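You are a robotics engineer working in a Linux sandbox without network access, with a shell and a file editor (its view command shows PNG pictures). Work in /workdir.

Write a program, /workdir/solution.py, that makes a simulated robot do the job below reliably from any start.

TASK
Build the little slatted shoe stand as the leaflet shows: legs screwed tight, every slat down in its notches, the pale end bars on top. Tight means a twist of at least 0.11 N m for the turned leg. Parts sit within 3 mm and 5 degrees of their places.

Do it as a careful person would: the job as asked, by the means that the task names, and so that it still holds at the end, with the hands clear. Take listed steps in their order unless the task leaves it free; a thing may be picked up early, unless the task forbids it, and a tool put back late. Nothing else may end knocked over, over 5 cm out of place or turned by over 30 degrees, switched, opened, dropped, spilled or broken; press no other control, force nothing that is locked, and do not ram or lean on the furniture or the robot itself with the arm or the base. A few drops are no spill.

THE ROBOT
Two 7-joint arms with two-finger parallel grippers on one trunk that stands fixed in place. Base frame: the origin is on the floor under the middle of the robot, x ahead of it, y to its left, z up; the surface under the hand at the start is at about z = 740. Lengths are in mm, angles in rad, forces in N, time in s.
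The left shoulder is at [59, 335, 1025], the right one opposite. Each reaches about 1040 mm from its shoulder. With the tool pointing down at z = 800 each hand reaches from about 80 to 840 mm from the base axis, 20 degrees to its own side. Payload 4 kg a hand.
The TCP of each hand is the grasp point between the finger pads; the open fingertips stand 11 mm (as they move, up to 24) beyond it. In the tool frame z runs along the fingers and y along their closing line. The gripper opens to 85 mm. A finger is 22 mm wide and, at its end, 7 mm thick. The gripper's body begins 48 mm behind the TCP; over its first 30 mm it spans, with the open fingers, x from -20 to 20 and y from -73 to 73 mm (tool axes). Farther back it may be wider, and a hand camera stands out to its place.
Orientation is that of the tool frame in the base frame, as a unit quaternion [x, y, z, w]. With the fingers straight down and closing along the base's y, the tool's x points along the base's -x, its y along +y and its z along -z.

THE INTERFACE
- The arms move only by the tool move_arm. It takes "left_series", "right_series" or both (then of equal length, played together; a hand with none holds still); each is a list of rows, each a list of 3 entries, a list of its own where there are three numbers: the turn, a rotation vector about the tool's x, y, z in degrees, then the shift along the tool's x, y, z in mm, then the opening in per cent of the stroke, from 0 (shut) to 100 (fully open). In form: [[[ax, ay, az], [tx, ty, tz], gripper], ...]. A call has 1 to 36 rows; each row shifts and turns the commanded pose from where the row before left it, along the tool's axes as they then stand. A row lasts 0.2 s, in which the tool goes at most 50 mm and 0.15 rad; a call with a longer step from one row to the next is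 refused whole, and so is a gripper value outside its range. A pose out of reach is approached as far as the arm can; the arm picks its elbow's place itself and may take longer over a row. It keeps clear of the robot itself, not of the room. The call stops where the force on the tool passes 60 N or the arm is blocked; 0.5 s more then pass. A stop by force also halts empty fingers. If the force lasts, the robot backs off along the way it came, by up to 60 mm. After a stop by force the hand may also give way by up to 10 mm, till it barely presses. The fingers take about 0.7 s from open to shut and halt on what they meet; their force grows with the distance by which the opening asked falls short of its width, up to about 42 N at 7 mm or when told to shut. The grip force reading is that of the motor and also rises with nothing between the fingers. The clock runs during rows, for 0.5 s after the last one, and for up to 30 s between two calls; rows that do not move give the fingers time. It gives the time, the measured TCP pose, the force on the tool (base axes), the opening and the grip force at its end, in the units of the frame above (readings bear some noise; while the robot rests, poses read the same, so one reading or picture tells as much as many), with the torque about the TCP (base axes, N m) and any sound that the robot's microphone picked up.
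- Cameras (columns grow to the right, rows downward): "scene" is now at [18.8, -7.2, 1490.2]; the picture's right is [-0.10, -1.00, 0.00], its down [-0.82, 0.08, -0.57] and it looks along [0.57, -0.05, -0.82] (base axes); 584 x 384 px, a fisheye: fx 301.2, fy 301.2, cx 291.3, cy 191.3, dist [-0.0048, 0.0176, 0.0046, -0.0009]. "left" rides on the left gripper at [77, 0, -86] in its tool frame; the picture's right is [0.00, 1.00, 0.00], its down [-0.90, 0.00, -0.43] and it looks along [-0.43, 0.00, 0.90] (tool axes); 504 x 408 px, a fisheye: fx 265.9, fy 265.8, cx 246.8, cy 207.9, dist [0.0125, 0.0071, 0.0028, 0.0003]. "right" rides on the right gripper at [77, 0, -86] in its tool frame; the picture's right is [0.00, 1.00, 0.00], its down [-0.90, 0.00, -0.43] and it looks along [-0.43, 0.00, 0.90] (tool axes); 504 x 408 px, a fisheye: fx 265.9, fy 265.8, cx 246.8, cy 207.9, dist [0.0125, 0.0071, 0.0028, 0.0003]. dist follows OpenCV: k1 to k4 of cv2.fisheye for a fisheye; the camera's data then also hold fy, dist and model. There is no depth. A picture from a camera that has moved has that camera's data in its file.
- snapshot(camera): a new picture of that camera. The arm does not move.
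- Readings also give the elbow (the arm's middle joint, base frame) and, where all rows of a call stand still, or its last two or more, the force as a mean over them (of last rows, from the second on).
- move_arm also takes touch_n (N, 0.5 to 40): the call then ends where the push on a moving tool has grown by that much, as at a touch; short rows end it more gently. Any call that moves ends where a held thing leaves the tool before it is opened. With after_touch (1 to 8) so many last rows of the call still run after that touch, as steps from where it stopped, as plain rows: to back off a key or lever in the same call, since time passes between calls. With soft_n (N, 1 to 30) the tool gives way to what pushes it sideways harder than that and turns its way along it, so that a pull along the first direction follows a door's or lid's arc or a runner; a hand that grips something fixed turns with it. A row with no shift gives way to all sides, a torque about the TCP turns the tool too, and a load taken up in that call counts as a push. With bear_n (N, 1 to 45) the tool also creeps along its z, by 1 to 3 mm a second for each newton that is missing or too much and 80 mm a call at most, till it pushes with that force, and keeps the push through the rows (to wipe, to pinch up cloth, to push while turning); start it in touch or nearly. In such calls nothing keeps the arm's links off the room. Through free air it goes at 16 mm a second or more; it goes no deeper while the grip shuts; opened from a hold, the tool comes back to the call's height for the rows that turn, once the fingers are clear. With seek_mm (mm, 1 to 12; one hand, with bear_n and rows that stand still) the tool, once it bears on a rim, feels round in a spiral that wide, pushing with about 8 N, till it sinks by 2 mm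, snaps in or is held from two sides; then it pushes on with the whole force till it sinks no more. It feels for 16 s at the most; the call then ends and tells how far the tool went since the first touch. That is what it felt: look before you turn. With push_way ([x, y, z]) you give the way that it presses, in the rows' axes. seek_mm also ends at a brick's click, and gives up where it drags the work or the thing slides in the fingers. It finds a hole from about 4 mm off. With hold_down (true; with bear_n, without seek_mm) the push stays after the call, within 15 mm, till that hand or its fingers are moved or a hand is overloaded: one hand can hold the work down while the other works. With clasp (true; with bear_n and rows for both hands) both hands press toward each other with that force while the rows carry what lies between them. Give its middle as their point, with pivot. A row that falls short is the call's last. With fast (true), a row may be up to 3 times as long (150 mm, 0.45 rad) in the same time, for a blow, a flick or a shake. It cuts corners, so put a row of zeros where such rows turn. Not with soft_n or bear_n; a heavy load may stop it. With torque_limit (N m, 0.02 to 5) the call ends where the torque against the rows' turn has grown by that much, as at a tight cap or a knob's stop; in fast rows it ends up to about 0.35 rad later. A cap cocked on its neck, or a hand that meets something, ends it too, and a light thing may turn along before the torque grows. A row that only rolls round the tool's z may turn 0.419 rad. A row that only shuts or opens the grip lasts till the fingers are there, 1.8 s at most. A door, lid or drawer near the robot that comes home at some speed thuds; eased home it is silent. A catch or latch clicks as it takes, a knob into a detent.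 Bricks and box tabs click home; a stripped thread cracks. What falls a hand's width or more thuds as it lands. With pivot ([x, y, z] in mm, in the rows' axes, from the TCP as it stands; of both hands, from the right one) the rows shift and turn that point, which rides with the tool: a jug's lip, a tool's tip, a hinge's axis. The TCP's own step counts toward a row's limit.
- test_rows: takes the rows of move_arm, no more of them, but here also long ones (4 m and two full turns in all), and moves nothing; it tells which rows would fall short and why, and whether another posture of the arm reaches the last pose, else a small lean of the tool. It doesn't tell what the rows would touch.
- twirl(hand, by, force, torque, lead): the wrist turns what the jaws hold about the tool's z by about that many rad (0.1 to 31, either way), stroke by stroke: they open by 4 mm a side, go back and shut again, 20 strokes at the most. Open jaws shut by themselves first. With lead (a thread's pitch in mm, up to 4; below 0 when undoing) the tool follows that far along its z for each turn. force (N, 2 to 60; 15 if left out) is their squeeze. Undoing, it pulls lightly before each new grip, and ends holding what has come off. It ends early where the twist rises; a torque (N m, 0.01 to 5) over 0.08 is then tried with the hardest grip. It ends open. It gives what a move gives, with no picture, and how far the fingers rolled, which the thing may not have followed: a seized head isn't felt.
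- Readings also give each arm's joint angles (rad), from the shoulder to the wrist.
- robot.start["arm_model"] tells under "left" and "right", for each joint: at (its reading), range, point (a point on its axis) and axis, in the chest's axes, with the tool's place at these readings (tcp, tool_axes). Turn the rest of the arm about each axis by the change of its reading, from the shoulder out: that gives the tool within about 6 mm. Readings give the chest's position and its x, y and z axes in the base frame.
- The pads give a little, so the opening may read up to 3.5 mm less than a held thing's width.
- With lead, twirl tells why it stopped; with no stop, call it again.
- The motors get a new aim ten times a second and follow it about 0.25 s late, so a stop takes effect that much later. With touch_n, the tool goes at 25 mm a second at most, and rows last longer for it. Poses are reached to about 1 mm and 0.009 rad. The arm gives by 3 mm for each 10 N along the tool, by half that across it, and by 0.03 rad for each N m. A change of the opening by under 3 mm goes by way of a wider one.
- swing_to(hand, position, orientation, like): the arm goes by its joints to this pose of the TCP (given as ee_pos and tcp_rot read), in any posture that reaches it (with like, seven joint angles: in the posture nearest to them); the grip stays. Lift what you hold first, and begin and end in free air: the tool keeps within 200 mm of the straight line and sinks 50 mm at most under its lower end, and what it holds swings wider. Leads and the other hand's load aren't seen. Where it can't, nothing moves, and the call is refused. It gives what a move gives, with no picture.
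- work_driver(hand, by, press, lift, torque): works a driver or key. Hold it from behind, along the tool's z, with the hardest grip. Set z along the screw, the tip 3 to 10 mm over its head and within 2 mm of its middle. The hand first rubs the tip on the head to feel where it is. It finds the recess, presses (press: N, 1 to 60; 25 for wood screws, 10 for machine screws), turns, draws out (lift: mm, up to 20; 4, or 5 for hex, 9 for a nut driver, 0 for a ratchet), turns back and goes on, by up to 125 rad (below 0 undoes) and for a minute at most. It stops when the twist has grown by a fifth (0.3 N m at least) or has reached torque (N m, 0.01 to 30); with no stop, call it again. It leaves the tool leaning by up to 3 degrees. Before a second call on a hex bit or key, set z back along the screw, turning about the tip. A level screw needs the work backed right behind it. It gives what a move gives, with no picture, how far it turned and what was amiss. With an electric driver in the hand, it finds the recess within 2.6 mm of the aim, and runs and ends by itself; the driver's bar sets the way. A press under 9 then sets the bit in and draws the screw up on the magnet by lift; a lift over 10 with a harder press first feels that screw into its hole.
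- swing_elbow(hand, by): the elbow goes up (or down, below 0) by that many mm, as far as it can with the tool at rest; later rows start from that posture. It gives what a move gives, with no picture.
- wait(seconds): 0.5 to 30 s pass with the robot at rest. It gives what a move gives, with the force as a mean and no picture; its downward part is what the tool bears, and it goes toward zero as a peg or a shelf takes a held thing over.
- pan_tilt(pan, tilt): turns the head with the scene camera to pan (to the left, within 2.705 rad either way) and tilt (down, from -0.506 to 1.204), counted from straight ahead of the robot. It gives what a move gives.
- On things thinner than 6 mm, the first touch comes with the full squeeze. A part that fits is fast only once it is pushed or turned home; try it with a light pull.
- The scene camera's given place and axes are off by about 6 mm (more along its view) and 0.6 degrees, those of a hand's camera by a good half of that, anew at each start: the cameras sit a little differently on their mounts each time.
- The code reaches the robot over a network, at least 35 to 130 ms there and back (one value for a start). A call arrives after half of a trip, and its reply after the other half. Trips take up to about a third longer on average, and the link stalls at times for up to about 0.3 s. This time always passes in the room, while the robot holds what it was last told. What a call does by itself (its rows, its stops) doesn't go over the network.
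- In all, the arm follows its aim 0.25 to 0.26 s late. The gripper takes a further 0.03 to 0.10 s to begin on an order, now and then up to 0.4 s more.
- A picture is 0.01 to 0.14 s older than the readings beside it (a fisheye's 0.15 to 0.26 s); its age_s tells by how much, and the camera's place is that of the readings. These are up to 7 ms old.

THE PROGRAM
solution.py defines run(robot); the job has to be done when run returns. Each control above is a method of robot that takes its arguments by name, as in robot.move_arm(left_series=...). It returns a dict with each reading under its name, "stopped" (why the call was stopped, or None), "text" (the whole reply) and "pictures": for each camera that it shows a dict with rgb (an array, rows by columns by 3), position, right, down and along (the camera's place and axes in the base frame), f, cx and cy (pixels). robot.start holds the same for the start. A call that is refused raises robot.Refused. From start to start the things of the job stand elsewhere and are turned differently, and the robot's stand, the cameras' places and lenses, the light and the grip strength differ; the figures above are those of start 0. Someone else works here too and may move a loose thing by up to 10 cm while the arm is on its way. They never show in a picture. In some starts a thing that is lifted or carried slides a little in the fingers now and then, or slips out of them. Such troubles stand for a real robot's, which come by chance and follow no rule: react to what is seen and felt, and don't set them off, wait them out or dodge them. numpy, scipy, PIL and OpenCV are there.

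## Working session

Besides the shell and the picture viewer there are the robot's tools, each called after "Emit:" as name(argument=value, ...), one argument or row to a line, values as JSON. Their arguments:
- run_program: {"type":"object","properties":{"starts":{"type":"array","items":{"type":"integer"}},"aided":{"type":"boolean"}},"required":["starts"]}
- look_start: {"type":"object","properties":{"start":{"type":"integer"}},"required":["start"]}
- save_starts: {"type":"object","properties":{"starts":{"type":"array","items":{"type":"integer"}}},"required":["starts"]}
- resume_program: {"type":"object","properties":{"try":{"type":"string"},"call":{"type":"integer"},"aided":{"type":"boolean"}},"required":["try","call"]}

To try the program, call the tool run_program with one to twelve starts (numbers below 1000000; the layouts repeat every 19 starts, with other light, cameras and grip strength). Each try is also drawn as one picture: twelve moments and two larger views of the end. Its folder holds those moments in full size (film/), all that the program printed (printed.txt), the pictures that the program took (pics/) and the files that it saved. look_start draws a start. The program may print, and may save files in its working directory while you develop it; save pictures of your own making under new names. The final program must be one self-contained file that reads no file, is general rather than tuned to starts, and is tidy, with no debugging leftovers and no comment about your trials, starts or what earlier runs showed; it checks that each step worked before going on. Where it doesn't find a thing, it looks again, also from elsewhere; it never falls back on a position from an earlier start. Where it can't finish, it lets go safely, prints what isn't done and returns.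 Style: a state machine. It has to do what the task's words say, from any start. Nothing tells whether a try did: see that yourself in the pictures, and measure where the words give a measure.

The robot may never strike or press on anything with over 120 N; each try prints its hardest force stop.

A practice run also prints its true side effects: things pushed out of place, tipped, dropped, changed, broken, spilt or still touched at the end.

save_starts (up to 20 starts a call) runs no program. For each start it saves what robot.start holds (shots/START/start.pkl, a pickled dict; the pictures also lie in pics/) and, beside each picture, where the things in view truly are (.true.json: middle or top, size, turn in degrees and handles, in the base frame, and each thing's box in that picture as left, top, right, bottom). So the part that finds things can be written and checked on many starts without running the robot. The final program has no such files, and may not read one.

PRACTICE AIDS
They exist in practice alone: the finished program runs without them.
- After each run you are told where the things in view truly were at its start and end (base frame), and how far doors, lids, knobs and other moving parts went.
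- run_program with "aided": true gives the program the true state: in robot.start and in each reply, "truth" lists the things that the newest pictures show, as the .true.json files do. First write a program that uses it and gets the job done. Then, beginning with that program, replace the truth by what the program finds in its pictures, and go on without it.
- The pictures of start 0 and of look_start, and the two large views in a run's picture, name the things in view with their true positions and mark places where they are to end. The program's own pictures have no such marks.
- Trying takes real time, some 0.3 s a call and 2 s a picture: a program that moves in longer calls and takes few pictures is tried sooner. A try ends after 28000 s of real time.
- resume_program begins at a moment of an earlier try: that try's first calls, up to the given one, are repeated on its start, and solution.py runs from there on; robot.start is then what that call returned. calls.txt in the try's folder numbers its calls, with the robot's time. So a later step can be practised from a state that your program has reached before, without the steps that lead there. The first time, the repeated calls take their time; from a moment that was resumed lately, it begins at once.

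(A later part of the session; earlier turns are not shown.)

```bash
cd /workdir; cat src/a_geometry.py; cat src/d_arm.py
```

```text
"""Builds the little slatted shoe stand with two arms.

The hand cameras are calibrated on the base frame. Every part is found by its colour and measured
by fitting its edges to the pictures: on the table, in the hand and on the stand. A state machine
then works through the leaflet: lower slats, legs, rails, upper slats, end bars.

Lengths are in mm and angles in rad. A pose is a 4 x 4 matrix. A part's x runs along it and its z
points up; a leg's z is its axis. Poses of the stand's places are counted from the base frame, whose
origin is in its middle, level with the tops of its rails.
"""
import functools
import itertools
from dataclasses import dataclass
from enum import Enum, auto

import cv2
import numpy as np
from scipy import ndimage
from scipy.spatial.transform import Rotation

deg = np.radians
norm = np.linalg.norm

TABLE_Z, MAT_Z = 740.0, 749.0
STUD_X, STUD_Y = 150.0, 60.0        # places of the studs, and so of the legs
BLOCK_TOP, STUD_TOP = 2.0, 14.0     # heights over the frame's origin
FRAME_HEIGHT = 38.0                 # of that origin over the mat
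LEG_SHOULDER, LEG_LENGTH = 118.0, 159.0
NOTCH_DEPTH = 5.0


# ------------------------------------------------------------------------------------------ poses

def pose(x=0.0, y=0.0, z=0.0, yaw=0.0, pitch=0.0, roll=0.0):
    result = np.eye(4)
    result[:3, :3] = Rotation.from_euler("ZYX", [yaw, pitch, roll]).as_matrix()
    result[:3, 3] = x, y, z
    return result


def from_twist(twist):
    result = np.eye(4)
    result[:3, :3] = Rotation.from_rotvec(twist[3:]).as_matrix()
    result[:3, 3] = twist[:3]
    return result


def to_twist(T):
    return np.r_[T[:3, 3], Rotation.from_matrix(T[:3, :3]).as_rotvec()]


def inverse(T):
    result = np.eye(4)
    result[:3, :3] = T[:3, :3].T
    result[:3, 3] = -T[:3, :3].T @ T[:3, 3]
    return result


def apply(T, points):
    return np.asarray(points, float) @ T[:3, :3].T + T[:3, 3]


def shifted(T, x=0.0, y=0.0, z=0.0):
    """The pose, or all these poses, moved along the base's axes."""
    result = T.copy()
    result[..., :3, 3] += x, y, z
    return result


def turned(T, yaw):
    """The pose turned about the vertical through its origin."""
    result = pose(yaw=yaw) @ T
    result[:3, 3] = T[:3, 3]
    return result


def yaw_of(T):
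    return np.arctan2(T[1, 0], T[0, 0])


def tilt_of(T):
    return np.arccos(np.clip(T[2, 2], -1, 1))


def unit(vectors):
    return vectors / np.maximum(norm(vectors, axis=-1, keepdims=True), 1e-9)


def box(x0, x1, y0, y1, z0, z1):
    return np.sort(np.array([[x0, y0, z0], [x1, y1, z1]], float), axis=0)


def ray_hits(eye, points, boxes, limit=1.0, shrink=0.15):
    """Tells which rays from the eye meet a box before `limit` times the way to their point."""
    way = points - eye
    way = np.where(np.abs(way) < 1e-9, 1e-9, way)[:, None]
    low, high = (boxes[:, 0] + shrink - eye) / way, (boxes[:, 1] - shrink - eye) / way
    enter, leave = np.minimum(low, high).max(-1), np.maximum(low, high).min(-1)
    return ((enter < leave) & (enter < limit) & (leave > 0)).any(1)


def box_distance(points, boxes):
    """Signed distance from each point to each box."""
    out = np.abs(points[:, None] - boxes.mean(1)) - (boxes[:, 1] - boxes[:, 0]) / 2
    return norm(np.maximum(out, 0), axis=-1) + np.minimum(out.max(-1), 0)


def box_skin(boxes, step):
    """Points on the faces of the boxes."""
    clouds = []
    for low, high in boxes:
        axes = [np.linspace(a, b, int(np.ceil((b - a) / step)) + 1) for a, b in zip(low, high)]
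        grid = np.stack(np.meshgrid(*axes), -1).reshape(-1, 3)
        clouds.append(grid[((grid == low) | (grid == high)).any(1)])
    return np.vstack(clouds)


# ----------------------------------------------------------------------------------------- shapes

def line(start, end, count):
    """Edge samples, each a point and a direction, along a straight edge."""
    start, end = np.array(start, float), np.array(end, float)
    share = (np.arange(count)[:, None] + 1) / (count + 1)
    return np.hstack([start + share * (end - start), np.tile(unit(end - start), (count, 1))])


def polygon(corners, count):
    return [line(corners[i], corners[i - 1], count) for i in range(len(corners))]


def ring(x, y, z, radius, count):
    angle = np.arange(count) * 2 * np.pi / count
    cos, sin = np.cos(angle), np.sin(angle)
    return np.c_[x + radius * cos, y + radius * sin, z + 0 * cos, -sin, cos, 0 * cos]


def cuboid_edges(a, b, c, counts):
    edges = []
    for s, t in itertools.product((-1, 1), repeat=2):
        edges += [line((-a, s * b, t * c), (a, s * b, t * c), counts[0]),
                  line((s * a, -b, t * c), (s * a, b, t * c), counts[1]),
                  line((s * a, t * b, -c), (s * a, t * b, c), counts[2])]
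    return edges


def notched_beam(half_length, outer, inner, top, notches):
    """Edges and boxes of a beam whose notches open toward its side at y = inner."""
    back, floor, bottom = outer + 7.6 * np.sign(inner - outer), top - NOTCH_DEPTH, top - 21.8
    edges = [line((-half_length, y, z), (half_length, y, z), 40)
             for y, z in ((outer, top), (outer, bottom), (inner, bottom))]
    boxes = [box(-half_length, half_length, outer, inner, bottom, floor),
             box(-half_length, half_length, outer, back, bottom, top)]
    ends = np.r_[-half_length, np.c_[notches - 14, notches + 14].ravel(), half_length]
    for x0, x1 in ends.reshape(-1, 2):
        edges.append(line((x0, inner, top), (x1, inner, top), int((x1 - x0) / 5)))
        boxes.append(box(x0, x1, outer, inner, bottom, top))
    for x0, x1 in ends[1:-1].reshape(-1, 2):
        edges.append(line((x0, inner, floor), (x1, inner, floor), 5))
        for z in (top, floor):
            edges += [line((x0, inner, z), (x0, back, z), 4), line((x1, inner, z), (x1, back, z), 4),
                      line((x0, back, z), (x1, back, z), 5)]
    return edges, boxes


class Shape:
    """A thing made of boxes: its edges for the cameras and its bulk for the clearances."""

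    def __init__(self, name, colour, edges, boxes, bulk=None, symmetry=1):
        self.name, self.colour = name, colour
        self.edges, self.boxes = np.vstack(edges), np.array(boxes)
        self.bulk = self.boxes if bulk is None else np.array(bulk)
        low, high = self.bulk[:, 0].min(0), self.bulk[:, 1].max(0)
        self.centre, self.half = (low + high) / 2, (high - low) / 2
        self.skin = box_skin(self.bulk, 7.0)
        inner = self.bulk[0].mean(0) + np.array([[-1], [1]]) * (np.ptp(self.bulk[0], axis=0) / 2 - 5)
        self.core = box_skin([inner], 12.0)     # points well inside it
        self.turns = np.arange(symmetry) * 2 * np.pi / symmetry     # about z, that leave it looking the same

    def outline(self, eye):
        """The edge samples that an eye at this place in the shape's frame sees."""
        return self.edges[~ray_hits(eye, self.edges[:, :3], self.boxes)]

    def covers(self, eye, points):
        return ray_hits(eye, points, self.boxes, limit=np.inf, shrink=0.0)


class Turned(Shape):
    """A thing turned about its z, given by its radius at each height."""

    def __init__(self, name, colour, profile, rims, sides, bulk):
        self.heights, self.radii = np.array(profile, float).T
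        self.sides = np.array(sides, float)
        rings = [ring(0, 0, z, self.radius(z), count) for z, count in rims]
        super().__init__(name, colour, rings, bulk, bulk, 12)
        self.skin = np.vstack([ring(0, 0, z, self.radius(z), 10)[:, :3]
                               for z in np.linspace(0, self.heights[-1], 20)])

    def radius(self, z):
        return np.interp(z, self.heights, self.radii, left=0.0, right=0.0)

    def pierced(self, eye, points, distances, depth):
        path = points[:, None] + unit(eye - points)[:, None] * distances[:, None]
        return (norm(path[..., :2], axis=-1) < self.radius(path[..., 2]) - depth).any(1)

    def outline(self, eye):
        z, radius = self.sides, self.radius(self.sides)
        slope = (self.radius(z + 1) - self.radius(z - 1)) / 2
        cosine = (radius + slope * (eye[2] - z)) / max(norm(eye[:2]), 1e-6)
        samples = [self.edges]
        for side in (-1, 1):
            angle = np.arctan2(eye[1], eye[0]) + side * np.arccos(np.clip(cosine, -1, 1))
            points = np.c_[radius * np.cos(angle), radius * np.sin(angle), z]
            along = unit(np.cross(np.c_[np.cos(angle), np.sin(angle), -slope], eye - points))
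            samples.append(np.hstack([points, along])[np.abs(cosine) < 1])
        samples = np.vstack(samples)
        return samples[~self.pierced(eye, samples[:, :3], np.arange(1.5, 160, 3.0), 0.2)]

    def covers(self, eye, points):
        return self.pierced(eye, points, np.arange(-160, 160, 3.0), 0.0)


def make_frame():
    edges, boxes, bulk = [], [], []
    for s in (-1, 1):
        beam = notched_beam(STUD_X - 17.3, s * (STUD_Y + 14.85), s * (STUD_Y - 14.85), 0.0, LOWER_NOTCHES)
        edges, boxes = edges + beam[0], boxes + beam[1]
        edges += [line((s * STUD_X + side, -42.7, z), (s * STUD_X + side, 42.7, z), 14)
                  for side in (-11.85, 11.85) for z in (0.0, -21.8)]
        boxes.append(box(s * STUD_X - 11.85, s * STUD_X + 11.85, -STUD_Y, STUD_Y, -21.8, 0))
        bulk += [box(-STUD_X, STUD_X, s * (STUD_Y - 15), s * (STUD_Y + 15), -22, 0), boxes[-1]]
    for x, y in STUDS:
        corners = [(x + i * 17.3, y + j * 17.3, BLOCK_TOP) for i, j in ((1, 1), (1, -1), (-1, -1), (-1, 1))]
        edges += polygon(corners, 6) + [ring(x, y, STUD_TOP, 3.9, 8)]
        boxes.append(box(x - 17.3, x + 17.3, y - 17.3, y + 17.3, -24, BLOCK_TOP))
        bulk += [box(x - 17.5, x + 17.5, y - 17.5, y + 17.5, -FRAME_HEIGHT, BLOCK_TOP),
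                 box(x - 4, x + 4, y - 4, y + 4, BLOCK_TOP, STUD_TOP)]
    return Shape("frame", "red", edges, boxes, bulk)


def make_rail():
    edges, boxes = notched_beam(166.9, -14.8, 14.8, 10.9, UPPER_NOTCHES)
    for s in (-1, 1):
        edges += [line((s * 166.9, -14.8, z), (s * 166.9, 14.8, z), 6) for z in (-10.9, 10.9)]
        edges.append(ring(s * STUD_X, 0, 10.9, 6.5, 14))
    return Shape("rail", "red", edges, boxes, [box(-167, 167, -15, 15, -11, 11)])


def make_leg():
    profile = [(0, 14.1), (11, 14.1), (13, 11.5), (17, 13.2), (22, 10.5), (30, 11.8), (40, 13.3), (50, 14.2),
               (60, 14.7), (70, 14.9), (80, 13.6), (90, 11.6), (95, 10.5), (99, 13.2), (104, 11.5), (105, 14.4),
               (LEG_SHOULDER, 14.5), (LEG_SHOULDER + 0.01, 5.8), (155, 5.8), (LEG_LENGTH, 3.5)]
    rims = [(0, 28), (LEG_SHOULDER, 28), (LEG_LENGTH, 10)]
    sides = np.r_[3, 7, np.arange(32, 90, 4), 108, 111, 114, np.arange(122, 154, 4)]
    bulk = [box(-14, 14, -14, 14, 0, LEG_SHOULDER), box(-5.5, 5.5, -5.5, 5.5, LEG_SHOULDER, LEG_LENGTH)]
    return Turned("leg", "red", profile, rims, sides, bulk)


def make_leaflet():
    """The tent card as a staircase, counted from the mat on which it stands."""
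    steps = [box(-213, 213, -76 - 0.57 * z, -380 + 0.57 * z, z, z + 15) for z in range(0, 270, 15)]
    card = Shape("leaflet", None, [np.zeros((0, 6))], steps)
    card.skin = np.array([(x, y, step[1, 2]) for step in steps for y in step[:, 1] for x in np.linspace(-213, 213, 43)])
    return card


LOWER_NOTCHES = 50.0 * (np.arange(5) - 2)
UPPER_NOTCHES = 44.0 * (np.arange(6) - 2.5)
STUDS = [(x, y) for y in (STUD_Y, -STUD_Y) for x in (-STUD_X, STUD_X)]

FRAME, RAIL, LEG, LEAFLET = make_frame(), make_rail(), make_leg(), make_leaflet()
SLAT = Shape("slat", "red", cuboid_edges(66.3, 12.8, 6.6, (24, 7, 2)), [box(-66.3, 66.3, -12.8, 12.8, -6.6, 6.6)],
             [box(-66.5, 66.5, -13, 13, -7, 7)], 2)
BAR = Shape("end bar", "pale",
            cuboid_edges(76.85, 13.8, 6.25, (26, 7, 2))
            + [ring(x, 0, z, 6.45, 14) for x in (-STUD_Y, STUD_Y) for z in (-6.25, 6.25)],
            [box(-76.85, 76.85, -13.8, 13.8, -6.25, 6.25)], [box(-77, 77, -14, 14, -6.5, 6.5)], 2)
MAT = Shape("mat", "not table", polygon([(465, 281.5, 0), (465, -281.5, 0), (-465, -281.5, 0), (-465, 281.5, 0)], 30),
            [box(-465, 465, -281.5, 281.5, -9, 0)])
TABLE_TOP = box(-584, 584, -480, 291, -1e3, 1e3)    # inside its rim, counted from the mat
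RIM = 12.0
FOOTPRINT = np.array([box(-168, 168, -78, 78, -50, 250)])       # of the stand, counted from the frame


@dataclass(eq=False)
class Thing:
    shape: Shape
    pose: np.ndarray
    failures: int = 0

    @property
    def middle(self):
        return apply(self.pose, self.shape.centre)

    @property
    def skin(self):
        return apply(self.pose, self.shape.skin)

    @property
    def axis(self):
        return self.pose[:3, self.shape.half.argmax()]

    def moved(self, shift):
        return Thing(self.shape, shifted(self.pose, *shift))

    @property
    def quarter_turns(self):
        """How many quarter turns about its length a part is from lying the right way up."""
        return 0 if self.shape is LEG else round(np.arctan2(-self.pose[2, 1], self.pose[2, 2]) / (np.pi / 2))

    @property
    def toppled(self):
        return self.shape is LEG and tilt_of(self.pose) > deg(20)

    @property
    def attitude(self):
        """The turn from upright to the nearest way in which the part can lie on level ground."""
        return pose(pitch=-np.pi / 2) if self.toppled else pose(roll=-self.quarter_turns * np.pi / 2)

    @property
    def rest_height(self):
        """Of its middle over the ground, when it lies that way."""
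        return np.abs(self.attitude[2, :3]) @ self.shape.half

    @property
    def grip_width(self):
        return 2 * self.shape.half[2 if self.quarter_turns % 2 else 1]


CAMERA = (77.0, 0.0, -86.0)     # in the tool frame


def fingertip(width):
    """How far the fingertips stand beyond the TCP at this opening."""
    return np.interp(width, [14, 26, 36, 45, 60, 85], [24.2, 23.9, 22.9, 21.8, 18.9, 10.8])


def finger_boxes(width):
    """Both fingers from their tips back to the gripper's body, in the tool frame."""
    tip, half = fingertip(width), width / 2
    links = [(11, half, half + 7.2, tip - 38, tip), (7, half, half + 13, tip - 38, tip - 7),
             (19, half, half + 30, tip - 60, tip - 36), (20, min(half, 22), 73, -80, tip - 58)]
    return np.array([box(-x, x, s * y0, s * y1, z0, z1) for x, y0, y1, z0, z1 in links for s in (-1, 1)]
                    + [box(-38, 38, -45, 45, -150, -68)])


def hand_boxes(width):
    """Fingers, body, camera and wrist."""
    return np.vstack([finger_boxes(width), [box(-20, 20, -30, 30, -80, -48), box(-43, 43, -73, 73, -150, -78),
                                            box(20, 105, -25, 25, -115, -62), box(0, 90, -48, 48, -200, -135),
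                                            box(-48, 48, -48, 48, -350, -150)]])


@functools.cache
def hand_skin(width):
    return box_skin(hand_boxes(width)[:-1], 14.0)


# ------------------------------------------------------------------------------------------- arms

STROKE = 85.0
WRIST_LENGTH = 309.5        # from the wrist's centre to the TCP
FULL_REACH = 730.0          # from the shoulder to the wrist's centre
EASY_REACH = 712.0
DOWN = pose(pitch=np.pi)
MAT_AREA = np.stack(np.meshgrid(np.arange(280, 800, 12.0), np.arange(-450, 450, 12.0), [MAT_Z]), -1).reshape(-1, 3)


class Mishap(Exception):
    """A step did not go as planned."""


class Dropped(Mishap):
    """The part left the fingers."""


def pointing(x, y, z, yaw, lean=0.0, roll=0.0):
    """A tool pose from angles in degrees; at yaw 0 it points down with its camera toward the robot."""
    return pose(x, y, z, deg(yaw)) @ DOWN @ pose(pitch=deg(lean), roll=deg(roll))


class Link:
    """The robot with its latest readings."""

    def __init__(self, robot):
        self.robot, self.readings = robot, dict(robot.start)
        self.mounts = {}

    def call(self, name, **arguments):
        try:
            reply = getattr(self.robot, name)(**arguments)
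        except self.robot.Refused as refusal:
            raise Mishap(f"{name} was refused: {refusal}")
        self.readings.update(reply)
        return reply

    def view(self, camera, tool=None, width=None):
        picture = self.call("snapshot", camera=camera)["pictures"][camera]
        return View(picture, camera, self.mounts.get(camera, np.eye(4)), MAT_AREA, tool, width)


class Arm:
    """One arm: its readings, the pose that it was last told (aim) and the part in its fingers."""

    def __init__(self, link, name):
        self.link, self.name = link, name
        self.side = 1 if name == "left" else -1
        shoulder = link.readings["arm_model"][name]["point"][1]
        self.shoulder = link.readings["chest position"] + np.array(shoulder) @ link.readings["chest axes"]
        self.opening = STROKE
        self.held = None        # a Thing whose pose is counted from the tool
        self.take_bearings()

    def read(self, name):
        return np.array(self.link.readings[f"{self.name}_{name}"], float)

    @property
    def width(self):
        return float(self.read("width"))

    @property
    def tool(self):
        result = pose(*self.read("ee_pos"))
        result[:3, :3] = Rotation.from_quat(self.read("tcp_rot")).as_matrix()
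        return result

    def view(self):
        return self.link.view(self.name, self.tool, self.width)

    def take_bearings(self):
        """After a move that the robot ended itself, the aim is known only as well as the tool follows it."""
        self.aim = self.tool

    def sharpen_aim(self):
        """In free air the tool scatters round the true aim, so each reading there refines it."""
        self.aim = self.aim @ from_twist(np.repeat((0.45, 0.2), 3) * to_twist(inverse(self.aim) @ self.tool))

    # Reach

    def stretch(self, tools):
        return norm(tools[..., :3, 3] - WRIST_LENGTH * tools[..., :3, 2] - self.shoulder, axis=-1)

    def bearing(self, tools):
        """About which way the forearm points, seen from above."""
        way = tools[..., :3, 3] - WRIST_LENGTH * tools[..., :3, 2] - self.shoulder
        return np.arctan2(way[..., 1], way[..., 0]) - self.side * deg(10)

    def roll_joint(self, tools):
        """About where the last joint stands at these poses; beyond its stop the elbow has to swing out."""
        yaw = np.arctan2(-tools[..., 1, 0] - tools[..., 0, 1], tools[..., 1, 1] - tools[..., 0, 0])
        return (self.side * (self.bearing(tools) - yaw) + deg(340)) % (2 * np.pi) - deg(160)

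    def strain(self, tools):
        """How awkward these poses are for the arm; infinite where it can't take them."""
        stretch, joint = self.stretch(tools), np.degrees(self.roll_joint(tools))
        tilt = np.degrees(np.arccos(np.clip(-tools[..., 2, 2], -1, 1)))
        cost = np.maximum(stretch - 680, 0) / 12 + np.maximum(np.abs(joint) - 150, 0) / 10 + tilt / 12
        possible = (stretch < EASY_REACH + 8) & (stretch > 265) & (tilt < 62) & (joint > -150) & (joint < 190)
        possible &= self.side * tools[..., 1, 3] > -280
        return np.where(possible, cost, np.inf)

    def overturned(self):
        """Whether the upper arm has swung over the shoulder, where its joints soon come to their ends."""
        first, second, third = self.read("joint angles")[:3]
        return second < 0 or max(abs(first), abs(third)) > 2.0

    def within_reach(self, tool, reach=EASY_REACH):
        """The pose, drawn toward the shoulder if it lies too far out."""
        inward = unit(self.shoulder[:2] - tool[:2, 3])
        while self.stretch(tool) > reach:
            tool = shifted(tool, *(4 * inward))
        return tool

    # Motion

    def between(self, start, goal, step, turn):
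        """Poses from the start to the goal that turn the way which the last joint allows."""
        def split(tool, joint):
            x, y, z, w = Rotation.from_matrix((tool @ DOWN)[:3, :3]).as_quat()
            expected = self.bearing(tool) + self.side * (np.pi - joint)
            yaw = expected + (2 * np.arctan2(z, w) - expected + np.pi) % (2 * np.pi) - np.pi
            return np.r_[tool[:3, 3], yaw, to_twist(pose(yaw=-yaw) @ tool @ DOWN)[3:]]

        first, last = split(start, self.read("joint angles")[6]), split(goal, self.roll_joint(goal))
        change = last - first
        if norm(to_twist(inverse(start) @ goal)[3:]) < 0.2 and norm(change[:3]) < 120:
            change[3] = (change[3] + np.pi) % (2 * np.pi) - np.pi
        count = int(np.ceil(max(norm(change[:3]) / step, (abs(change[3]) + norm(change[4:])) / turn, 1)))
        return [pose(*at[:4]) @ from_twist(np.r_[0, 0, 0, at[4:]]) @ DOWN
                for at in first + np.linspace(0, 1, count + 1)[1:, None] * change]

    def rows(self, start, poses):
        twists = [to_twist(inverse(a) @ b) for a, b in zip([start, *poses], poses)]
        return [[np.degrees(each[3:]).tolist(), each[:3].tolist(), 100 * self.opening / STROKE] for each in twists]

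    def play(self, poses, **options):
        """Runs through the poses, a row for each; tells whether a touch ended that early."""
        for first in range(0, len(poses), 36):
            start, batch = self.aim, poses[first:first + 36]
            reply = self.link.call("move_arm", **{f"{self.name}_series": self.rows(start, batch)}, **options)
            stopped = reply["stopped"] or ("out of reach" in reply["text"] and "out of reach")
            touched = bool(stopped) and "as much as was asked" in stopped
            self.aim = batch[-1]
            if touched:
                way = unit(batch[-1][:3, 3] - start[:3, 3])
                self.aim = shifted(self.aim, *(way * ((self.tool - self.aim)[:3, 3] @ way)))
            elif stopped:
                self.take_bearings()
            self.check_hold()
            if touched:
                return True
            if stopped:
                raise Mishap(f"the {self.name} arm: {stopped}")
        return False

    def check_hold(self):
        if self.held and self.width < 5:
            lost, self.held = Thing(self.held.shape, self.tool @ self.held.pose), None
            raise Dropped(f"the {lost.shape.name} slipped out of the {self.name} hand", lost)

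    def move(self, *goals, step=40.0, wary=False):
        """Goes straight from goal to goal and eases into the last; if wary, it is slow and stops at a touch."""
        poses = [self.aim]
        for goal in goals:
            if np.abs(goal - poses[-1]).max() > 1e-6:
                change = to_twist(inverse(poses[-1]) @ goal)
                count = int(np.ceil(max(norm(change[:3]) / step, norm(change[3:]) / 0.14)))
                poses += [poses[-1] @ from_twist(change * (i + 1) / count) for i in range(count)]
        if len(poses) > 1:
            back = to_twist(inverse(poses[-1]) @ poses[-2])
            poses[-1:] = [poses[-1] @ from_twist(back * share) for share in (0.45, 0.15, 0.04, 0.0)]
        if self.play(poses[1:] or poses, **({"touch_n": 8.0} if wary else {})):
            self.move(shifted(self.aim, z=40))
            raise Mishap(f"the {self.name} hand met something on its way")
        self.sharpen_aim()

    def creep(self, goal, step):
        self.play(self.between(self.aim, goal, step, 0.1))
        self.sharpen_aim()

    def swing(self, goal):
        """Goes to the goal by the joints, into the plain posture with the elbow up."""
        plain = [-self.side * self.bearing(goal), 0.4, 0.0, 1.4, 0.0, 1.3, self.roll_joint(goal)]
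        self.link.call("swing_to", hand=self.name, position=goal[:3, 3].tolist(), like=[float(q) for q in plain],
                       orientation=Rotation.from_matrix(goal[:3, :3]).as_quat().tolist())
        self.take_bearings()
        self.check_hold()

    def feel(self, goal, force, step=2.0):
        """Goes slowly to the goal; tells whether it touched something on the way."""
        return self.play(self.between(self.aim, goal, step, 0.02), touch_n=force)

    def feel_down(self, goal, force, step=2.0):
        """The same for a goal straight below, over which the tool first sets itself exactly."""
        above = shifted(goal, z=(self.aim - goal)[2, 3])
        return self.play([above, *self.between(above, goal, step, 0.02)], touch_n=force)

    def glide(self, *goals):
        """Goes very slowly from goal to goal, without cutting the corners."""
        poses = [self.aim]
        for goal in goals:
            poses += [*self.between(poses[-1], goal, 1.0, 0.025), goal]
        self.play(poses[1:])

    def grip(self, opening):
        self.opening = min(opening, STROKE)
        self.play([self.aim])
```

```bash
cd /workdir; cat src/b_vision.py; cat dev/wrap.py
```

```text
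# ----------------------------------------------------------------------------------------- vision

def ramp(values, low, high):
    return np.clip((values - low) / (high - low), 0, 1)


def sample(image, pixels):
    """The image at these pixels, given as an array of any shape that ends in (column, row)."""
    flat = pixels.reshape(-1, 2).astype(np.float32)
    padded = np.vstack([flat, np.zeros((-len(flat) % 512, 2), np.float32)]).reshape(-1, 512, 2)
    values = cv2.remap(image, padded, None, cv2.INTER_CUBIC, borderMode=cv2.BORDER_REPLICATE)
    return values.reshape(-1, *image.shape[2:])[:len(flat)].reshape(pixels.shape[:-1] + image.shape[2:])


TAN = (0.2, 0.36, 5.7)      # about the mat's redness and yellowness, and the most light that it takes


def tints(rgb, mat):
    """Redness, yellowness and light. Channels at the end of their range are guessed with the help of the mat's."""
    red, green, blue = np.moveaxis(np.log(np.maximum(rgb, 0) + 4), -1, 0)
    full = np.moveaxis(ramp(rgb, 244, 250), -1, 0) * (1 - ramp(blue + mat[1] - mat[2], 0.12, 0.2))
    green = green + full[1] * np.maximum(blue + mat[1] - green, 0)
    red = red + full[0] * np.abs(green + mat[0] - red)
    return np.stack([red - green, green - blue, green], -1).astype(np.float32)


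def mat_tints(seen):
    """The commonest tan among these tints."""
    tan = (seen[:, 1] > 0.12) & (seen[:, 0] > 0.05) & (seen[:, 0] < seen[:, 1] + 0.15)
    seen = seen[tan] if tan.sum() > 20 else seen
    mat = np.median(seen, axis=0)
    for reach in (0.12, 0.08, 0.05):
        near = norm(seen[:, :2] - mat[:2], axis=1) < reach
        mat = np.median(seen[near], axis=0) if near.any() else mat
    return mat


class View:
    """A picture with its camera. The colour maps are taken relative to the mat's colour in it."""

    def __init__(self, picture, camera, mount, mat_points, tool=None, width=None):
        self.camera, self.tool, self.width = camera, tool, width
        self.rgb = np.asarray(picture["rgb"])[..., :3]
        self.focal = np.array([picture["f"], picture["fy"]])
        self.centre = np.array([picture["cx"], picture["cy"]])
        self.dist = np.asarray(picture["dist"], float)
        self.stated = np.eye(4)
        axes = np.array([picture["right"], picture["down"], picture["along"]], float).T
        self.stated[:3, :3] = Rotation.from_matrix(axes).as_matrix()
        self.stated[:3, 3] = picture["position"]
        self.set_mount(mount)
        self.map_colours(mat_points)

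    def set_mount(self, mount):
        """Takes the camera's offset from its stated place, and marks what the fingers hide."""
        self.pose = self.stated @ mount
        self.eye = self.pose[:3, 3]
        rows, columns = np.indices(self.rgb.shape[:2])
        blind = (np.hypot(columns - self.centre[0], rows - self.centre[1]) > 1.08 * self.focal[0]).astype(np.uint8)
        if self.tool is not None:
            for part in finger_boxes(self.width):
                pixels = self.project(apply(self.tool, box_skin([part], 15.0)))
                cv2.fillConvexPoly(blind, cv2.convexHull(pixels.round().astype(np.int32)), 1)
        blind[[0, -1]] = blind[:, [0, -1]] = 1
        self.clear = cv2.dilate(blind, np.ones((7, 7), np.uint8)) == 0

    def map_colours(self, mat_points):
        smooth = cv2.GaussianBlur(self.rgb.astype(np.float32), (0, 0), 0.8)
        pixels = self.project(mat_points)
        seen = sample(smooth, pixels[self.shows(pixels)]) if self.shows(pixels).sum() > 50 else smooth[::8, ::8]
        mat = mat_tints(tints(seen.reshape(-1, 3), TAN))
        redness, yellowness, light = np.moveaxis(tints(smooth, mat) - mat, -1, 0)
        glare = ramp(-yellowness, 0.09, 0.17) * ramp(redness - 0.6 * yellowness, -0.1, -0.02)
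        red = np.minimum(ramp(redness - 0.3 * np.maximum(yellowness, 0), 0.08, 0.2) + glare, 1)
        teal = ramp(-redness, 0.2, 0.35) * (1 - red)
        pale = ramp(yellowness + 0.5 * redness + 0.15 * np.clip(light, 0, 0.3), 0.035, 0.11) * (1 - red)
        rgb = self.rgb.astype(np.float32) * np.float32(140 / np.exp(mat[2]))
        slope = norm(np.dstack(np.gradient(cv2.GaussianBlur(rgb, (0, 0), 0.8), axis=(0, 1))), axis=-1)
        self.maps = {"red": red, "pale": pale, "table": teal, "not table": 1 - teal, "rgb": rgb, "edge": ramp(slope, 3, 10)}

    def project(self, points):
        local = (points - self.eye) @ self.pose[:3, :3]
        radius = np.maximum(np.hypot(local[..., 0], local[..., 1]), 1e-9)
        angle = np.arctan2(radius, local[..., 2])
        bent = angle * np.polyval(np.r_[self.dist[::-1], 1], np.minimum(angle, 1.6) ** 2)
        return local[..., :2] * (bent / radius)[..., None] * self.focal + self.centre

    def shows(self, pixels):
        height, width = self.clear.shape
        return self.clear[np.clip(pixels[..., 1], 0, height - 1).astype(int),
                          np.clip(pixels[..., 0], 0, width - 1).astype(int)]

    def hidden(self, points, things):
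        result = np.zeros(len(points), bool)
        rays = unit(points - self.eye)
        for thing in things:
            way = apply(thing.pose, thing.shape.centre) - self.eye
            if not (norm(np.cross(rays, way), axis=1) < norm(thing.shape.half) + 2).any():
                continue
            back = inverse(thing.pose)
            result |= ray_hits(apply(back, self.eye), apply(back, points), thing.shape.bulk, 0.995, -1.0)
        return result

    def region(self, outline):
        """The part of the picture inside a closed line of points."""
        blank = np.zeros(self.clear.shape, np.uint8)
        return cv2.fillPoly(blank, [self.project(outline).round().astype(np.int32)], 1) > 0

    def shadow(self, things):
        """The part of the picture that shows neither the fingers nor these things."""
        blind = np.zeros(self.clear.shape, np.uint8)
        for thing in things:
            for part in thing.shape.bulk:
                pixels = self.project(apply(thing.pose, box_skin([part], 40.0)))
                cv2.fillConvexPoly(blind, cv2.convexHull(pixels.round().astype(np.int32)), 1)
        return self.clear & (cv2.dilate(blind, np.ones((3, 3), np.uint8)) == 0)

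    def off_edges(self, things):
        """The part of the picture that shows neither the fingers nor an edge of these things."""
        blind = np.zeros(self.clear.shape, np.uint8)
        for thing in things:
            edges = visible_edges(self, thing, [other for other in things if other is not thing])
            strokes = edges.pixels[:, None] + np.array([[-5], [5]]) * edges.normals[:, None, ::-1] * (1, -1)
            cv2.polylines(blind, list(strokes.round().astype(np.int32)), False, 1, 4)
        return self.clear & (blind == 0)


@dataclass
class Edges:
    """A shape's visible edge samples in one view."""
    points: np.ndarray
    pixels: np.ndarray
    normals: np.ndarray     # across the edge, in the picture
    inward: np.ndarray      # on the silhouette, 1 or -1 as the normal points into the shape or out; else 0
    crowded: np.ndarray     # another edge runs close beside it
    lengthwise: np.ndarray  # the edge runs along the shape's longest side


def visible_edges(view, thing, others=()):
    shape, T = thing.shape, thing.pose
    eye = apply(inverse(T), view.eye)
    samples = shape.outline(eye)
    points = apply(T, samples[:, :3])
    keep = view.shows(view.project(points))
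    keep[keep] = ~view.hidden(points[keep], others)
    local, along, points = samples[keep, :3], samples[keep, 3:], points[keep]
    pixels = view.project(points)
    tangents = unit(view.project(apply(T, local + 0.5 * along)) - pixels)
    normals = np.c_[tangents[:, 1], -tangents[:, 0]]
    across = unit(np.cross(along, local - eye)) * 0.7
    sense = np.sign(((view.project(apply(T, local + across)) - pixels) * normals).sum(1))
    inward = sense * (shape.covers(eye, local + across).astype(int) - shape.covers(eye, local - across))
    gap = normals @ pixels.T - (normals * pixels).sum(1)[:, None]
    run = tangents @ pixels.T - (tangents * pixels).sum(1)[:, None]
    apart = norm(np.cross(local[None] - local[:, None], along[:, None]), axis=-1) > 3.5
    crowded = ((np.abs(gap) < 2.5) & (np.abs(run) < 4) & apart & (np.abs(tangents @ tangents.T) > 0.9)).any(1)
    return Edges(points, pixels, normals, inward, crowded, np.abs(along[:, shape.half.argmax()]) > 0.7)


def find_edges(view, edges, channel, reach):
    """Searches along each normal; gives the offset to the edge in pixels and how sure that is (0 to 1)."""
    if len(edges.pixels) == 0:
        return np.zeros(0), np.zeros(0)
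    steps = np.arange(-reach - 1, reach + 1.01, 0.5)
    tangents = edges.normals[:, ::-1] * (1, -1)
    pixels = edges.pixels[:, None] + steps[:, None] * edges.normals[:, None]
    profile = np.mean([sample(view.maps[channel], pixels + side * tangents[:, None]) for side in (-1.2, 0, 1.2)], 0)
    change = profile[:, 2:] - profile[:, :-2]
    if channel == "rgb":
        slope = norm(change, axis=-1) / 20 * np.where(edges.crowded & (edges.inward == 0), 0, 1)[:, None]
    else:
        slope = change * edges.inward[:, None] / 0.25
    steps, middle = steps[2:-2], slope[:, 1:-1]
    peaks = (middle >= slope[:, :-2]) & (middle > slope[:, 2:]) & view.shows(pixels[:, 2:-2])
    merit = np.where(peaks, np.clip(middle, 0, 1.5) * np.exp(-0.5 * (steps / (0.6 * reach)) ** 2), 0)
    best, row = merit.argmax(1), np.arange(len(merit))
    before, peak, after = (slope[row, best + k] for k in range(3))
    offset = steps[best] + 0.25 * np.clip((before - after) / np.minimum(before - 2 * peak + after, -1e-6), -1, 1)
    return offset, np.where(merit[row, best] > 0, ramp(peak, 0.2, 0.7), 0)


def edge_gradient(view, edges):
    """Pixels along its normal that each sample moves for a millimetre along each axis of the base."""
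    moved = view.project(edges.points[:, None] + 0.1 * np.eye(3)) - edges.pixels[:, None]
    return (moved * edges.normals[:, None]).sum(-1) / 0.1


def twist_rows(T, points, gradient):
    """The same for a twist of the frame T, which carries the points."""
    local = gradient @ T[:3, :3]
    return np.hstack([local, np.cross(apply(inverse(T), points), local)])


def robust_solve(rows, offsets, sureness, scale, stiffness, drift):
    """The least squares step with Cauchy weights, pulled back toward where the search began."""
    step = np.zeros(rows.shape[1])
    for width in (4 * scale, 2 * scale, scale, scale):
        weights = sureness / (1 + ((offsets - rows @ step) / width) ** 2) / (2 * scale) ** 2
        normal = rows.T @ (rows * weights[:, None]) + np.diag(stiffness)
        step = np.linalg.solve(normal, rows.T @ (weights * offsets) - stiffness * drift)
    return step


def slack(shift, turn):
    """How far a pose may be off, in mm and degrees, as one number or one for each of its axes."""
    return np.r_[np.broadcast_to(shift, 3), deg(np.broadcast_to(turn, 3))]


COARSE = (("colour", 10), ("colour", 6), ("colour", 4), ("rgb", 3), ("rgb", 2), ("rgb", 2))
FINE = (("rgb", 4), ("rgb", 3), ("rgb", 2), ("rgb", 2))
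WIDE = (("rgb", 8), ("rgb", 5), *FINE)
OUTLINE = (("colour", 4), ("colour", 2))


@dataclass
class Fit:
    pose: np.ndarray
    score: float = 0.0      # share of the visible edges found in their place; ends weigh as much as sides
    count: int = 0          # visible edge samples

    def good(self, score=0.6, count=30):
        return self.score >= score and self.count >= count


def fit(views, shape, guess, freedom, others=(), passes=COARSE, riders=()):
    """Moves the shape from the guess until its edges, and those of things fixed to it, lie on the pictures'."""
    T = guess
    for channel, reach in passes:
        members = [Thing(shape, T)] + [Thing(rider.shape, T @ rider.pose) for rider in riders]
        findings = []
        for view, member in itertools.product(views, members):
            edges = visible_edges(view, member, [*others, *(each for each in members if each is not member)])
            findings.append((twist_rows(T, edges.points, edge_gradient(view, edges)),
                             *find_edges(view, edges, shape.colour if channel == "colour" else channel, reach),
                             ~edges.crowded | (edges.inward != 0), edges.lengthwise))
        rows, offsets, sureness, judged, lengthwise = (np.concatenate(each) for each in zip(*findings))
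        if judged.sum() < 8:
            return Fit(T)
        step = robust_solve(rows, offsets, sureness, reach / 5, freedom ** -2.0, to_twist(inverse(guess) @ T))
        T = T @ from_twist(step)
    found = sureness * (1 - ramp(np.abs(offsets - rows @ step), 0.7, 1.4))
    shares = [found[group].mean() for group in (judged & lengthwise, judged & ~lengthwise) if group.sum() >= 4]
    return Fit(T, np.mean(shares), int(judged.sum()))


class Grip:
    """A part in the fingers, as one view shows it. It can slide, sink and turn about their closing line."""

    def __init__(self, view, held):
        self.view, self.shape, self.guess = view, held.shape, view.tool @ held.pose
        self.closing, self.along = np.round(np.abs(held.pose[1, :3])), np.eye(3)[held.shape.half.argmax()]
        self.across = 1 - self.closing - self.along
        self.pads = apply(inverse(held.pose), (0, 0, 18))

    def fit(self, start, slide, sink, turn, passes):
        shift, lean = 0.4, 0.4
        if self.shape is LEG:       # the pads don't square it, and its foot is far from them
            shift, lean, sink, turn = 2.0, 1.0, max(sink, 3.0), max(turn, 2.0)
        shifts = slide * self.along + sink * self.across + shift * self.closing
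        turns = turn * self.closing + lean * self.across
        return fit([self.view], self.shape, start, slack(shifts + 0.01, turns + 0.01), (), passes)

    def merit(self, found):
        """The score, less a little for the way that the part would have had to slide."""
        way = norm(apply(found.pose, self.pads) - apply(self.guess, self.pads))
        return found.score - 0.04 * ramp(way, 1.5, 3.0) - 0.002 * way

    def search(self, slides, sinks, turns):
        fits = []
        for slide, sink, turn in itertools.product(slides, sinks, turns):
            change = from_twist(np.r_[slide * self.along + sink * self.across, deg(turn) * self.closing])
            start = self.guess @ pose(*self.pads) @ change @ pose(*-self.pads)
            fits.append(self.fit(start, 4, 0.4 + np.ptp(sinks) / 3, 0.4 + np.ptp(turns) / 5, COARSE))
        return max(fits, key=self.merit)

    def as_before(self):
        found = self.fit(self.guess, 2, 0.5, 1.2, FINE)
        return found.good(0.5) and np.abs(to_twist(inverse(self.guess) @ found.pose) / slack(1.2, 1.3)).max() < 1

    def measure(self):
        """Fits the part against the mat; searches only as far as needed."""
        leg = self.shape is LEG
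        found = self.fit(self.guess, 0.1 if leg else 3, 0.3, 0.3, COARSE[1:])
        for enough, *ranges in (LEG_SLIPS if leg else STICK_SLIPS):
            if not found.good(enough):
                found = max(found, self.search(*ranges), key=self.merit)
        if self.shape is SLAT and abs(apply(inverse(found.pose), self.view.eye)[0]) < SLAT.half[0] + 2:
            found.pose = self.fit(found.pose, 1, 0, 0, OUTLINE).pose    # its rounded edges each show as two
        return found


# Ever wider searches in the fingers: the score that makes one needless, then the slides, sinks and turns to try.
STICK_SLIPS = [(0.75, [0], (-3, 0, 3), (-3, 0, 3)), (0.72, range(-54, 55, 6), [0], [0]),
               (0.65, range(-40, 41, 10), (-5, 0, 5), range(-24, 25, 8))]
LEG_SLIPS = [(0.92, range(-15, 1, 3), [0], (-4, 0, 4)), (0.7, range(-24, 9, 4), (-6, 0, 6), range(-24, 25, 6))]


def calibrate(views, frame, others):
    """Fits the frame and each hand camera's offset on its mount to views from many sides."""
    cameras = sorted({view.camera for view in views})
    mounts = {camera: np.eye(4) for camera in cameras}
    freedom = np.r_[slack((30, 30, 0.01), (0.01, 0.01, 10)), np.tile(slack(4, 0.5), len(cameras))]
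    for channel, reach in (("red", 12), ("red", 8), ("red", 5), *3 * [("rgb", 3)], *4 * [("rgb", 2)]):
        rows, offsets, sureness = [], [], []
        for view in views:
            edges = visible_edges(view, Thing(FRAME, frame), others)
            gradient = edge_gradient(view, edges)
            block = np.zeros((len(gradient), len(freedom)))
            column = 6 + 6 * cameras.index(view.camera)
            block[:, :6] = twist_rows(frame, edges.points, gradient)
            block[:, column:column + 6] = -twist_rows(view.pose, edges.points, gradient)
            offset, sure = find_edges(view, edges, channel, reach)
            rows.append(block)
            offsets.append(offset)
            sureness.append(sure)
        drift = np.r_[np.zeros(6), np.concatenate([to_twist(mounts[camera]) for camera in cameras])]
        step = robust_solve(np.vstack(rows), np.concatenate(offsets), np.concatenate(sureness), reach / 5,
                            freedom ** -2.0, drift)
        frame = frame @ from_twist(step[:6])
        for i, camera in enumerate(cameras):
            mounts[camera] = mounts[camera] @ from_twist(step[6 + 6 * i:12 + 6 * i])
        for view in views:
            view.set_mount(mounts[view.camera])
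    return frame, mounts


def known_mean(layers, least=1):
    return np.nansum(layers, 0) / np.maximum((~np.isnan(layers)).sum(0), least).astype(np.float32)


class Chart:
    """A grid over the table into which the views' colour maps are drawn from above."""

    def __init__(self, low, high, cell):
        self.low, self.cell = np.array(low, float), cell
        self.grid = np.stack(np.meshgrid(*[np.arange(a, b, cell) for a, b in zip(low, high)], indexing="ij"), -1)

    def cells(self, points):
        index = np.clip(np.round((points[:, :2] - self.low) / self.cell), 0, np.array(self.grid.shape[:2]) - 1)
        return tuple(index.astype(int).T)

    def layers(self, views, masks, channel, z):
        """The colour map of each view at height z; NaN where that view can't tell."""
        points = np.dstack([self.grid, np.full(self.grid.shape[:2], z)])
        result = []
        for view, mask in zip(views, masks):
            pixels = view.project(points).astype(np.float32)
            seen = cv2.remap(mask.astype(np.uint8), pixels, None, cv2.INTER_NEAREST) > 0
            seen &= norm(points[..., :2] - view.eye[:2], axis=-1) < 1.7 * (view.eye[2] - z)
            result.append(np.where(seen, cv2.remap(view.maps[channel], pixels, None, cv2.INTER_LINEAR), np.nan))
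        return np.array(result, np.float32)

    def hull(self, views, masks, channel, z, witnesses=1):
        """Where the views agree that the colour fills that place; NaN where too few can tell."""
        layers = np.sort(self.layers(views, masks, channel, z), axis=0)
        count = (~np.isnan(layers)).sum(0)
        lenient = np.take_along_axis(layers, (count[None] >= 4).astype(int), 0)[0]
        return np.where(count >= witnesses, (layers[0] + lenient) / 2, np.nan)

    def mean(self, views, masks, channel, z):
        return known_mean(self.layers(views, masks, channel, z))

    def matches(self, image, terms, floor, limit, turns=60):
        """Places (x, y, yaw) where a template fits; a term is (weight, length, width, x, y) of a patch."""
        image, size = np.nan_to_num(image).astype(np.float32), int(np.ceil(np.hypot(*image.shape))) + 20
        best, best_yaw = np.full(image.shape, -1, np.float32), np.zeros(image.shape)
        for yaw in np.arange(turns) * np.pi / turns:
            turn = cv2.getRotationMatrix2D((image.shape[1] / 2, image.shape[0] / 2), -np.degrees(yaw), 1)
            turn[:, 2] += (size - np.array(image.shape[::-1])) / 2
            turned, merit = cv2.warpAffine(image, turn, (size, size)), 0
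            for weight, length, width, x, y in terms:
                mean = cv2.blur(turned, (int(width / self.cell) | 1, int(length / self.cell) | 1))
                merit = merit + weight * np.roll(mean, (-round(x / self.cell), -round(y / self.cell)), (0, 1))
            merit = cv2.warpAffine(merit, turn, image.shape[::-1], flags=cv2.INTER_LINEAR | cv2.WARP_INVERSE_MAP)
            best_yaw[merit > best] = yaw
            best = np.maximum(best, merit)
        found = []
        while len(found) < limit and best.max() > floor:
            cell = np.unravel_index(best.argmax(), best.shape)
            found.append((*self.grid[cell], best_yaw[cell]))
            local = (self.grid - self.grid[cell]) @ pose(yaw=best_yaw[cell])[:2, :2]
            best[(np.abs(local[..., 0]) < 0.45 * terms[0][1] + 12) & (np.abs(local[..., 1]) < 18)] = -1
        return found


class Space:
    """Evidence over a chart at several heights: above 0 where something is, below 0 where nothing is."""

    def __init__(self, chart, levels, evidence):
        self.low, self.cell = np.r_[chart.low, levels[0]], chart.cell
        self.evidence = np.moveaxis(evidence, 0, -1)

    def sticks(self, length, limit):
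        """The middles and directions of straight things of this length, found from random pairs of points."""
        smooth = ndimage.uniform_filter(self.evidence, 3)
        points = self.low + self.cell * np.argwhere((self.evidence > 0.3) & (smooth > 0))
        if len(points) < 10:
            return
        first, second = points[np.random.default_rng(0).integers(len(points), size=(2, 200000))]
        apart = norm(second - first, axis=1)
        pairs = np.flatnonzero((apart > 0.3 * length) & (apart < length))[:40000]
        middles, axes = (first + second)[pairs] / 2, unit(second - first)[pairs]
        lines = middles[:, None] + np.linspace(-0.46, 0.46, 21)[:, None] * length * axes[:, None]
        merit = ndimage.map_coordinates(smooth, np.moveaxis((lines - self.low) / self.cell, -1, 0), order=1, cval=-1).mean(1)
        for _ in range(limit):
            if merit.max(initial=0) < 0.05:
                return
            best = merit.argmax()
            yield middles[best], axes[best]
            merit[(norm(middles - middles[best], axis=1) < 0.3 * length) & (np.abs(axes @ axes[best]) > 0.9)] = -1


def stick_template(length, width):
    return [(1.0, length - 8, width - 8, 0, 0)] + [term for s in (-1, 1) for term in (
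        (-0.25, length, 6, 0, s * (width / 2 + 7)), (-0.25, 8, width - 8, s * (length / 2 + 8), 0))]


def outline_template(length, width):
    return [term for s in (-1, 1) for term in ((0.4, length, 4, 0, s * width / 2), (0.1, 4, width, s * length / 2, 0))]


POST_TEMPLATE = [(1.4, 24, 24, 0, 0), (-1.4, 60, 60, 0, 0)]
BEAMS = [term for s in (-1, 1) for term in ((0.5, 320, 22, 0, s * STUD_Y), (0.25, 18, 130, s * STUD_X, 0),
                                            (-0.2, 14, 130, s * 185, 0))]
FRAME_TEMPLATE = BEAMS + [(-0.8, 240, 50, 0, 0)]
STAND_TEMPLATE = BEAMS + [(-0.5, 320, 14, 0, s * 92) for s in (-1, 1)]
MAT_TEMPLATE = [(0.5, 90, 550, 520, 0), (0.5, 90, 550, -520, 0), (-2.0, 920, 550, 0, 0)]




# ===== development wrapper (not part of the final program) =====
import pickle, time, traceback
np.set_printoptions(precision=2,suppress=True,linewidth=200)
DBG=open('debug.txt','w')
def dbg(*a): print(*a,file=DBG,flush=True)
def ps(T): return '%.1f %.1f %.1f | %.1f %.1f %.1f'%(*T[:3,3],*Rotation.from_matrix(T[:3,:3]).as_euler('ZYX',degrees=True))
def tw(T): t=to_twist(T); return '%.2f %.2f %.2f | %.2f %.2f %.2f'%(*t[:3],*np.degrees(t[3:]))
class Rec:
    def __init__(s,robot):
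        s.robot=robot; s.start=robot.start; s.Refused=robot.Refused; s.f=open('log.pkl','wb'); s.n=0; s.truth=None
        pickle.dump(('start',{},robot.start),s.f)
    def __getattr__(s,name):
        def f(**kw):
            r=getattr(s.robot,name)(**kw); s.n+=1; s.truth=r.get('truth',s.truth); pickle.dump((name,kw,r),s.f); s.f.flush()
            t=' / '.join(l for l in r['text'].split('\n') if not l.startswith(('left_','right_','chest','head','time')) and 'joints allow' not in l)
            if name!='snapshot' and t.strip() and 'as much as was asked' not in t: dbg('   #%d'%s.n,name,t[:400])
            return r
        return f
def _state(name):
    f=getattr(Builder,name)
    def g(self):
        p=self.plan
        try: pickle.dump(dump(self),open('state_%04d.pkl'%REC.n,'wb')) if name=='choose' else None
        except Exception as e: dbg('dump failed',e)
        dbg('== #%d t=%.0f real=%.0f %s'%(REC.n,self.link.readings['time'],time.time()-T0,name), ('%s %s -> %s part %s grasp %s open %.0f'%(p.arm.name,p.part.shape.name,p.place.name if p.place else ps(p.target),ps(p.part.pose),ps(p.grasp@DOWN),p.opening)) if name=='look' else '')
        return f(self)
    setattr(Builder,name,g)
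def dump(b):
    s=b.scene
    return dict(frame=s.frame.pose,mat=s.mat.pose,loose=[(t.shape.name,t.pose,t.failures) for t in s.loose],seated=[p.seated for p in s.places],mounts=b.link.mounts,first=b.first_frame,active=b.active and b.active.name,aims=[(a.aim,a.opening) for a in b.arms],pulls=b.pulls)
def load(b,d):
    b.scene=s=Scene(d['frame'],d['mat']); b.planner=Planner(s,b.arms); sh={x.name:x for x in PARTS}
    s.loose=[Thing(sh[n],p,f) for n,p,f in d['loose']]
    for p,x in zip(s.places,d['seated']): p.seated=x
    b.link.mounts=d['mounts']; b.first_frame=d['first']; b.pulls=d['pulls']
    for a,(aim,o) in zip(b.arms,d['aims']):
        a.aim,a.opening=aim,o
        if a.name==d['active']: b.active=a
for _n in 'calibrate choose make_room drag look grasp measure insert screw verify set_down recover survey inspect'.split(): _state(_n)
_fit=fit
def fit(views,shape,guess,freedom,others=(),passes=COARSE,riders=()):
    f=_fit(views,shape,guess,freedom,others,passes,riders)
    if not QUIET and (len(views)==1 and freedom[0]!=0.1 or shape is FRAME and len(views)>1): dbg('   #%d fit %s %.2f n%d'%(REC.n,shape.name,f.score,f.count),ps(f.pose),' moved',tw(inverse(guess)@f.pose))
    return f
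_feel=Arm.feel
def feel(self,goal,force,step=2.0):
    r=_feel(self,goal,force,step)
    dbg('   #%d feel'%REC.n,r,'tool-goal',(self.tool-goal)[:3,3],'rot',np.degrees(to_twist(inverse(goal)@self.tool)[3:]),'F',self.read('ft_force'),'T',self.read('torque'),'z %.1f'%self.tool[2,3],'stretch %.0f'%self.stretch(self.tool),'q7 %.0f/%.0f'%(np.degrees(self.read('joint angles')[6]),np.degrees(self.roll_joint(self.tool))))
    return r
Arm.feel=feel
_seat=Scene.seat
def seat(self,place,T):
    r=_seat(self,place,T); (QUIET and r) or dbg('   seat',place.name,r,tw(inverse(self.frame.pose@place.pose)@T)); return r
Scene.seat=seat
def near_truth(p):
    t=min(REC.truth or [],key=lambda t:norm(np.array(t['centre'])-p),default=None)
    return t and (t['centre'],t['yaw'],t['foot_top_z'])
def _g(name):
    f=getattr(Grip,name)
    def g(self):
        global QUIET
        QUIET=True; r=f(self); T=r.pose if name=='measure' else self.guess; m=apply(T,self.shape.centre)
        f_=r if name=='measure' else self.fit(self.guess,2,.5,1.2,FINE); sc=f_.score; QUIET=False
        dbg('   #%d'%REC.n,name,'%.2f'%sc,ps(DOWN@inverse(self.view.tool)@T),'change',tw(inverse(self.guess)@f_.pose),'mid',m,'truth',near_truth(m))
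        return r
    setattr(Grip,name,g)
_g('measure'); _g('as_before'); QUIET=False
_say=Builder.say
def say(self,text): (' is in' in text or 'loose' in text or 'anew' in text) or _say(self,text[:70]); dbg('>> #%d'%REC.n,text)
Builder.say=say
def run(robot):
    global REC,T0
    REC=Rec(robot); T0=time.time()
    if RESUME:
        st=dict(RESUME_START); st.update(robot.start); REC.start=st
    b=Builder(REC)
    if RESUME:
        load(b,RESUME); b.calibrate=lambda: State.CHOOSE
    try: b.run()
    except Exception: dbg(traceback.format_exc()); raise
    finally: dbg('end real=%.0f cpu=%.0f'%(time.time()-T0,time.process_time()))
RESUME=None

_ss=Scene.still_seated
def still_seated(self,views,place):
    global QUIET
    QUIET=True; f=self.locate_built(views, place, SEATED[place.shape is LEG]); r=_ss(self,views,place); QUIET=False
    if f.score<0.6 or not r: dbg('   still',place.name,r,'%.2f n%d'%(f.score,f.count))
    return r
Scene.still_seated=still_seated
```

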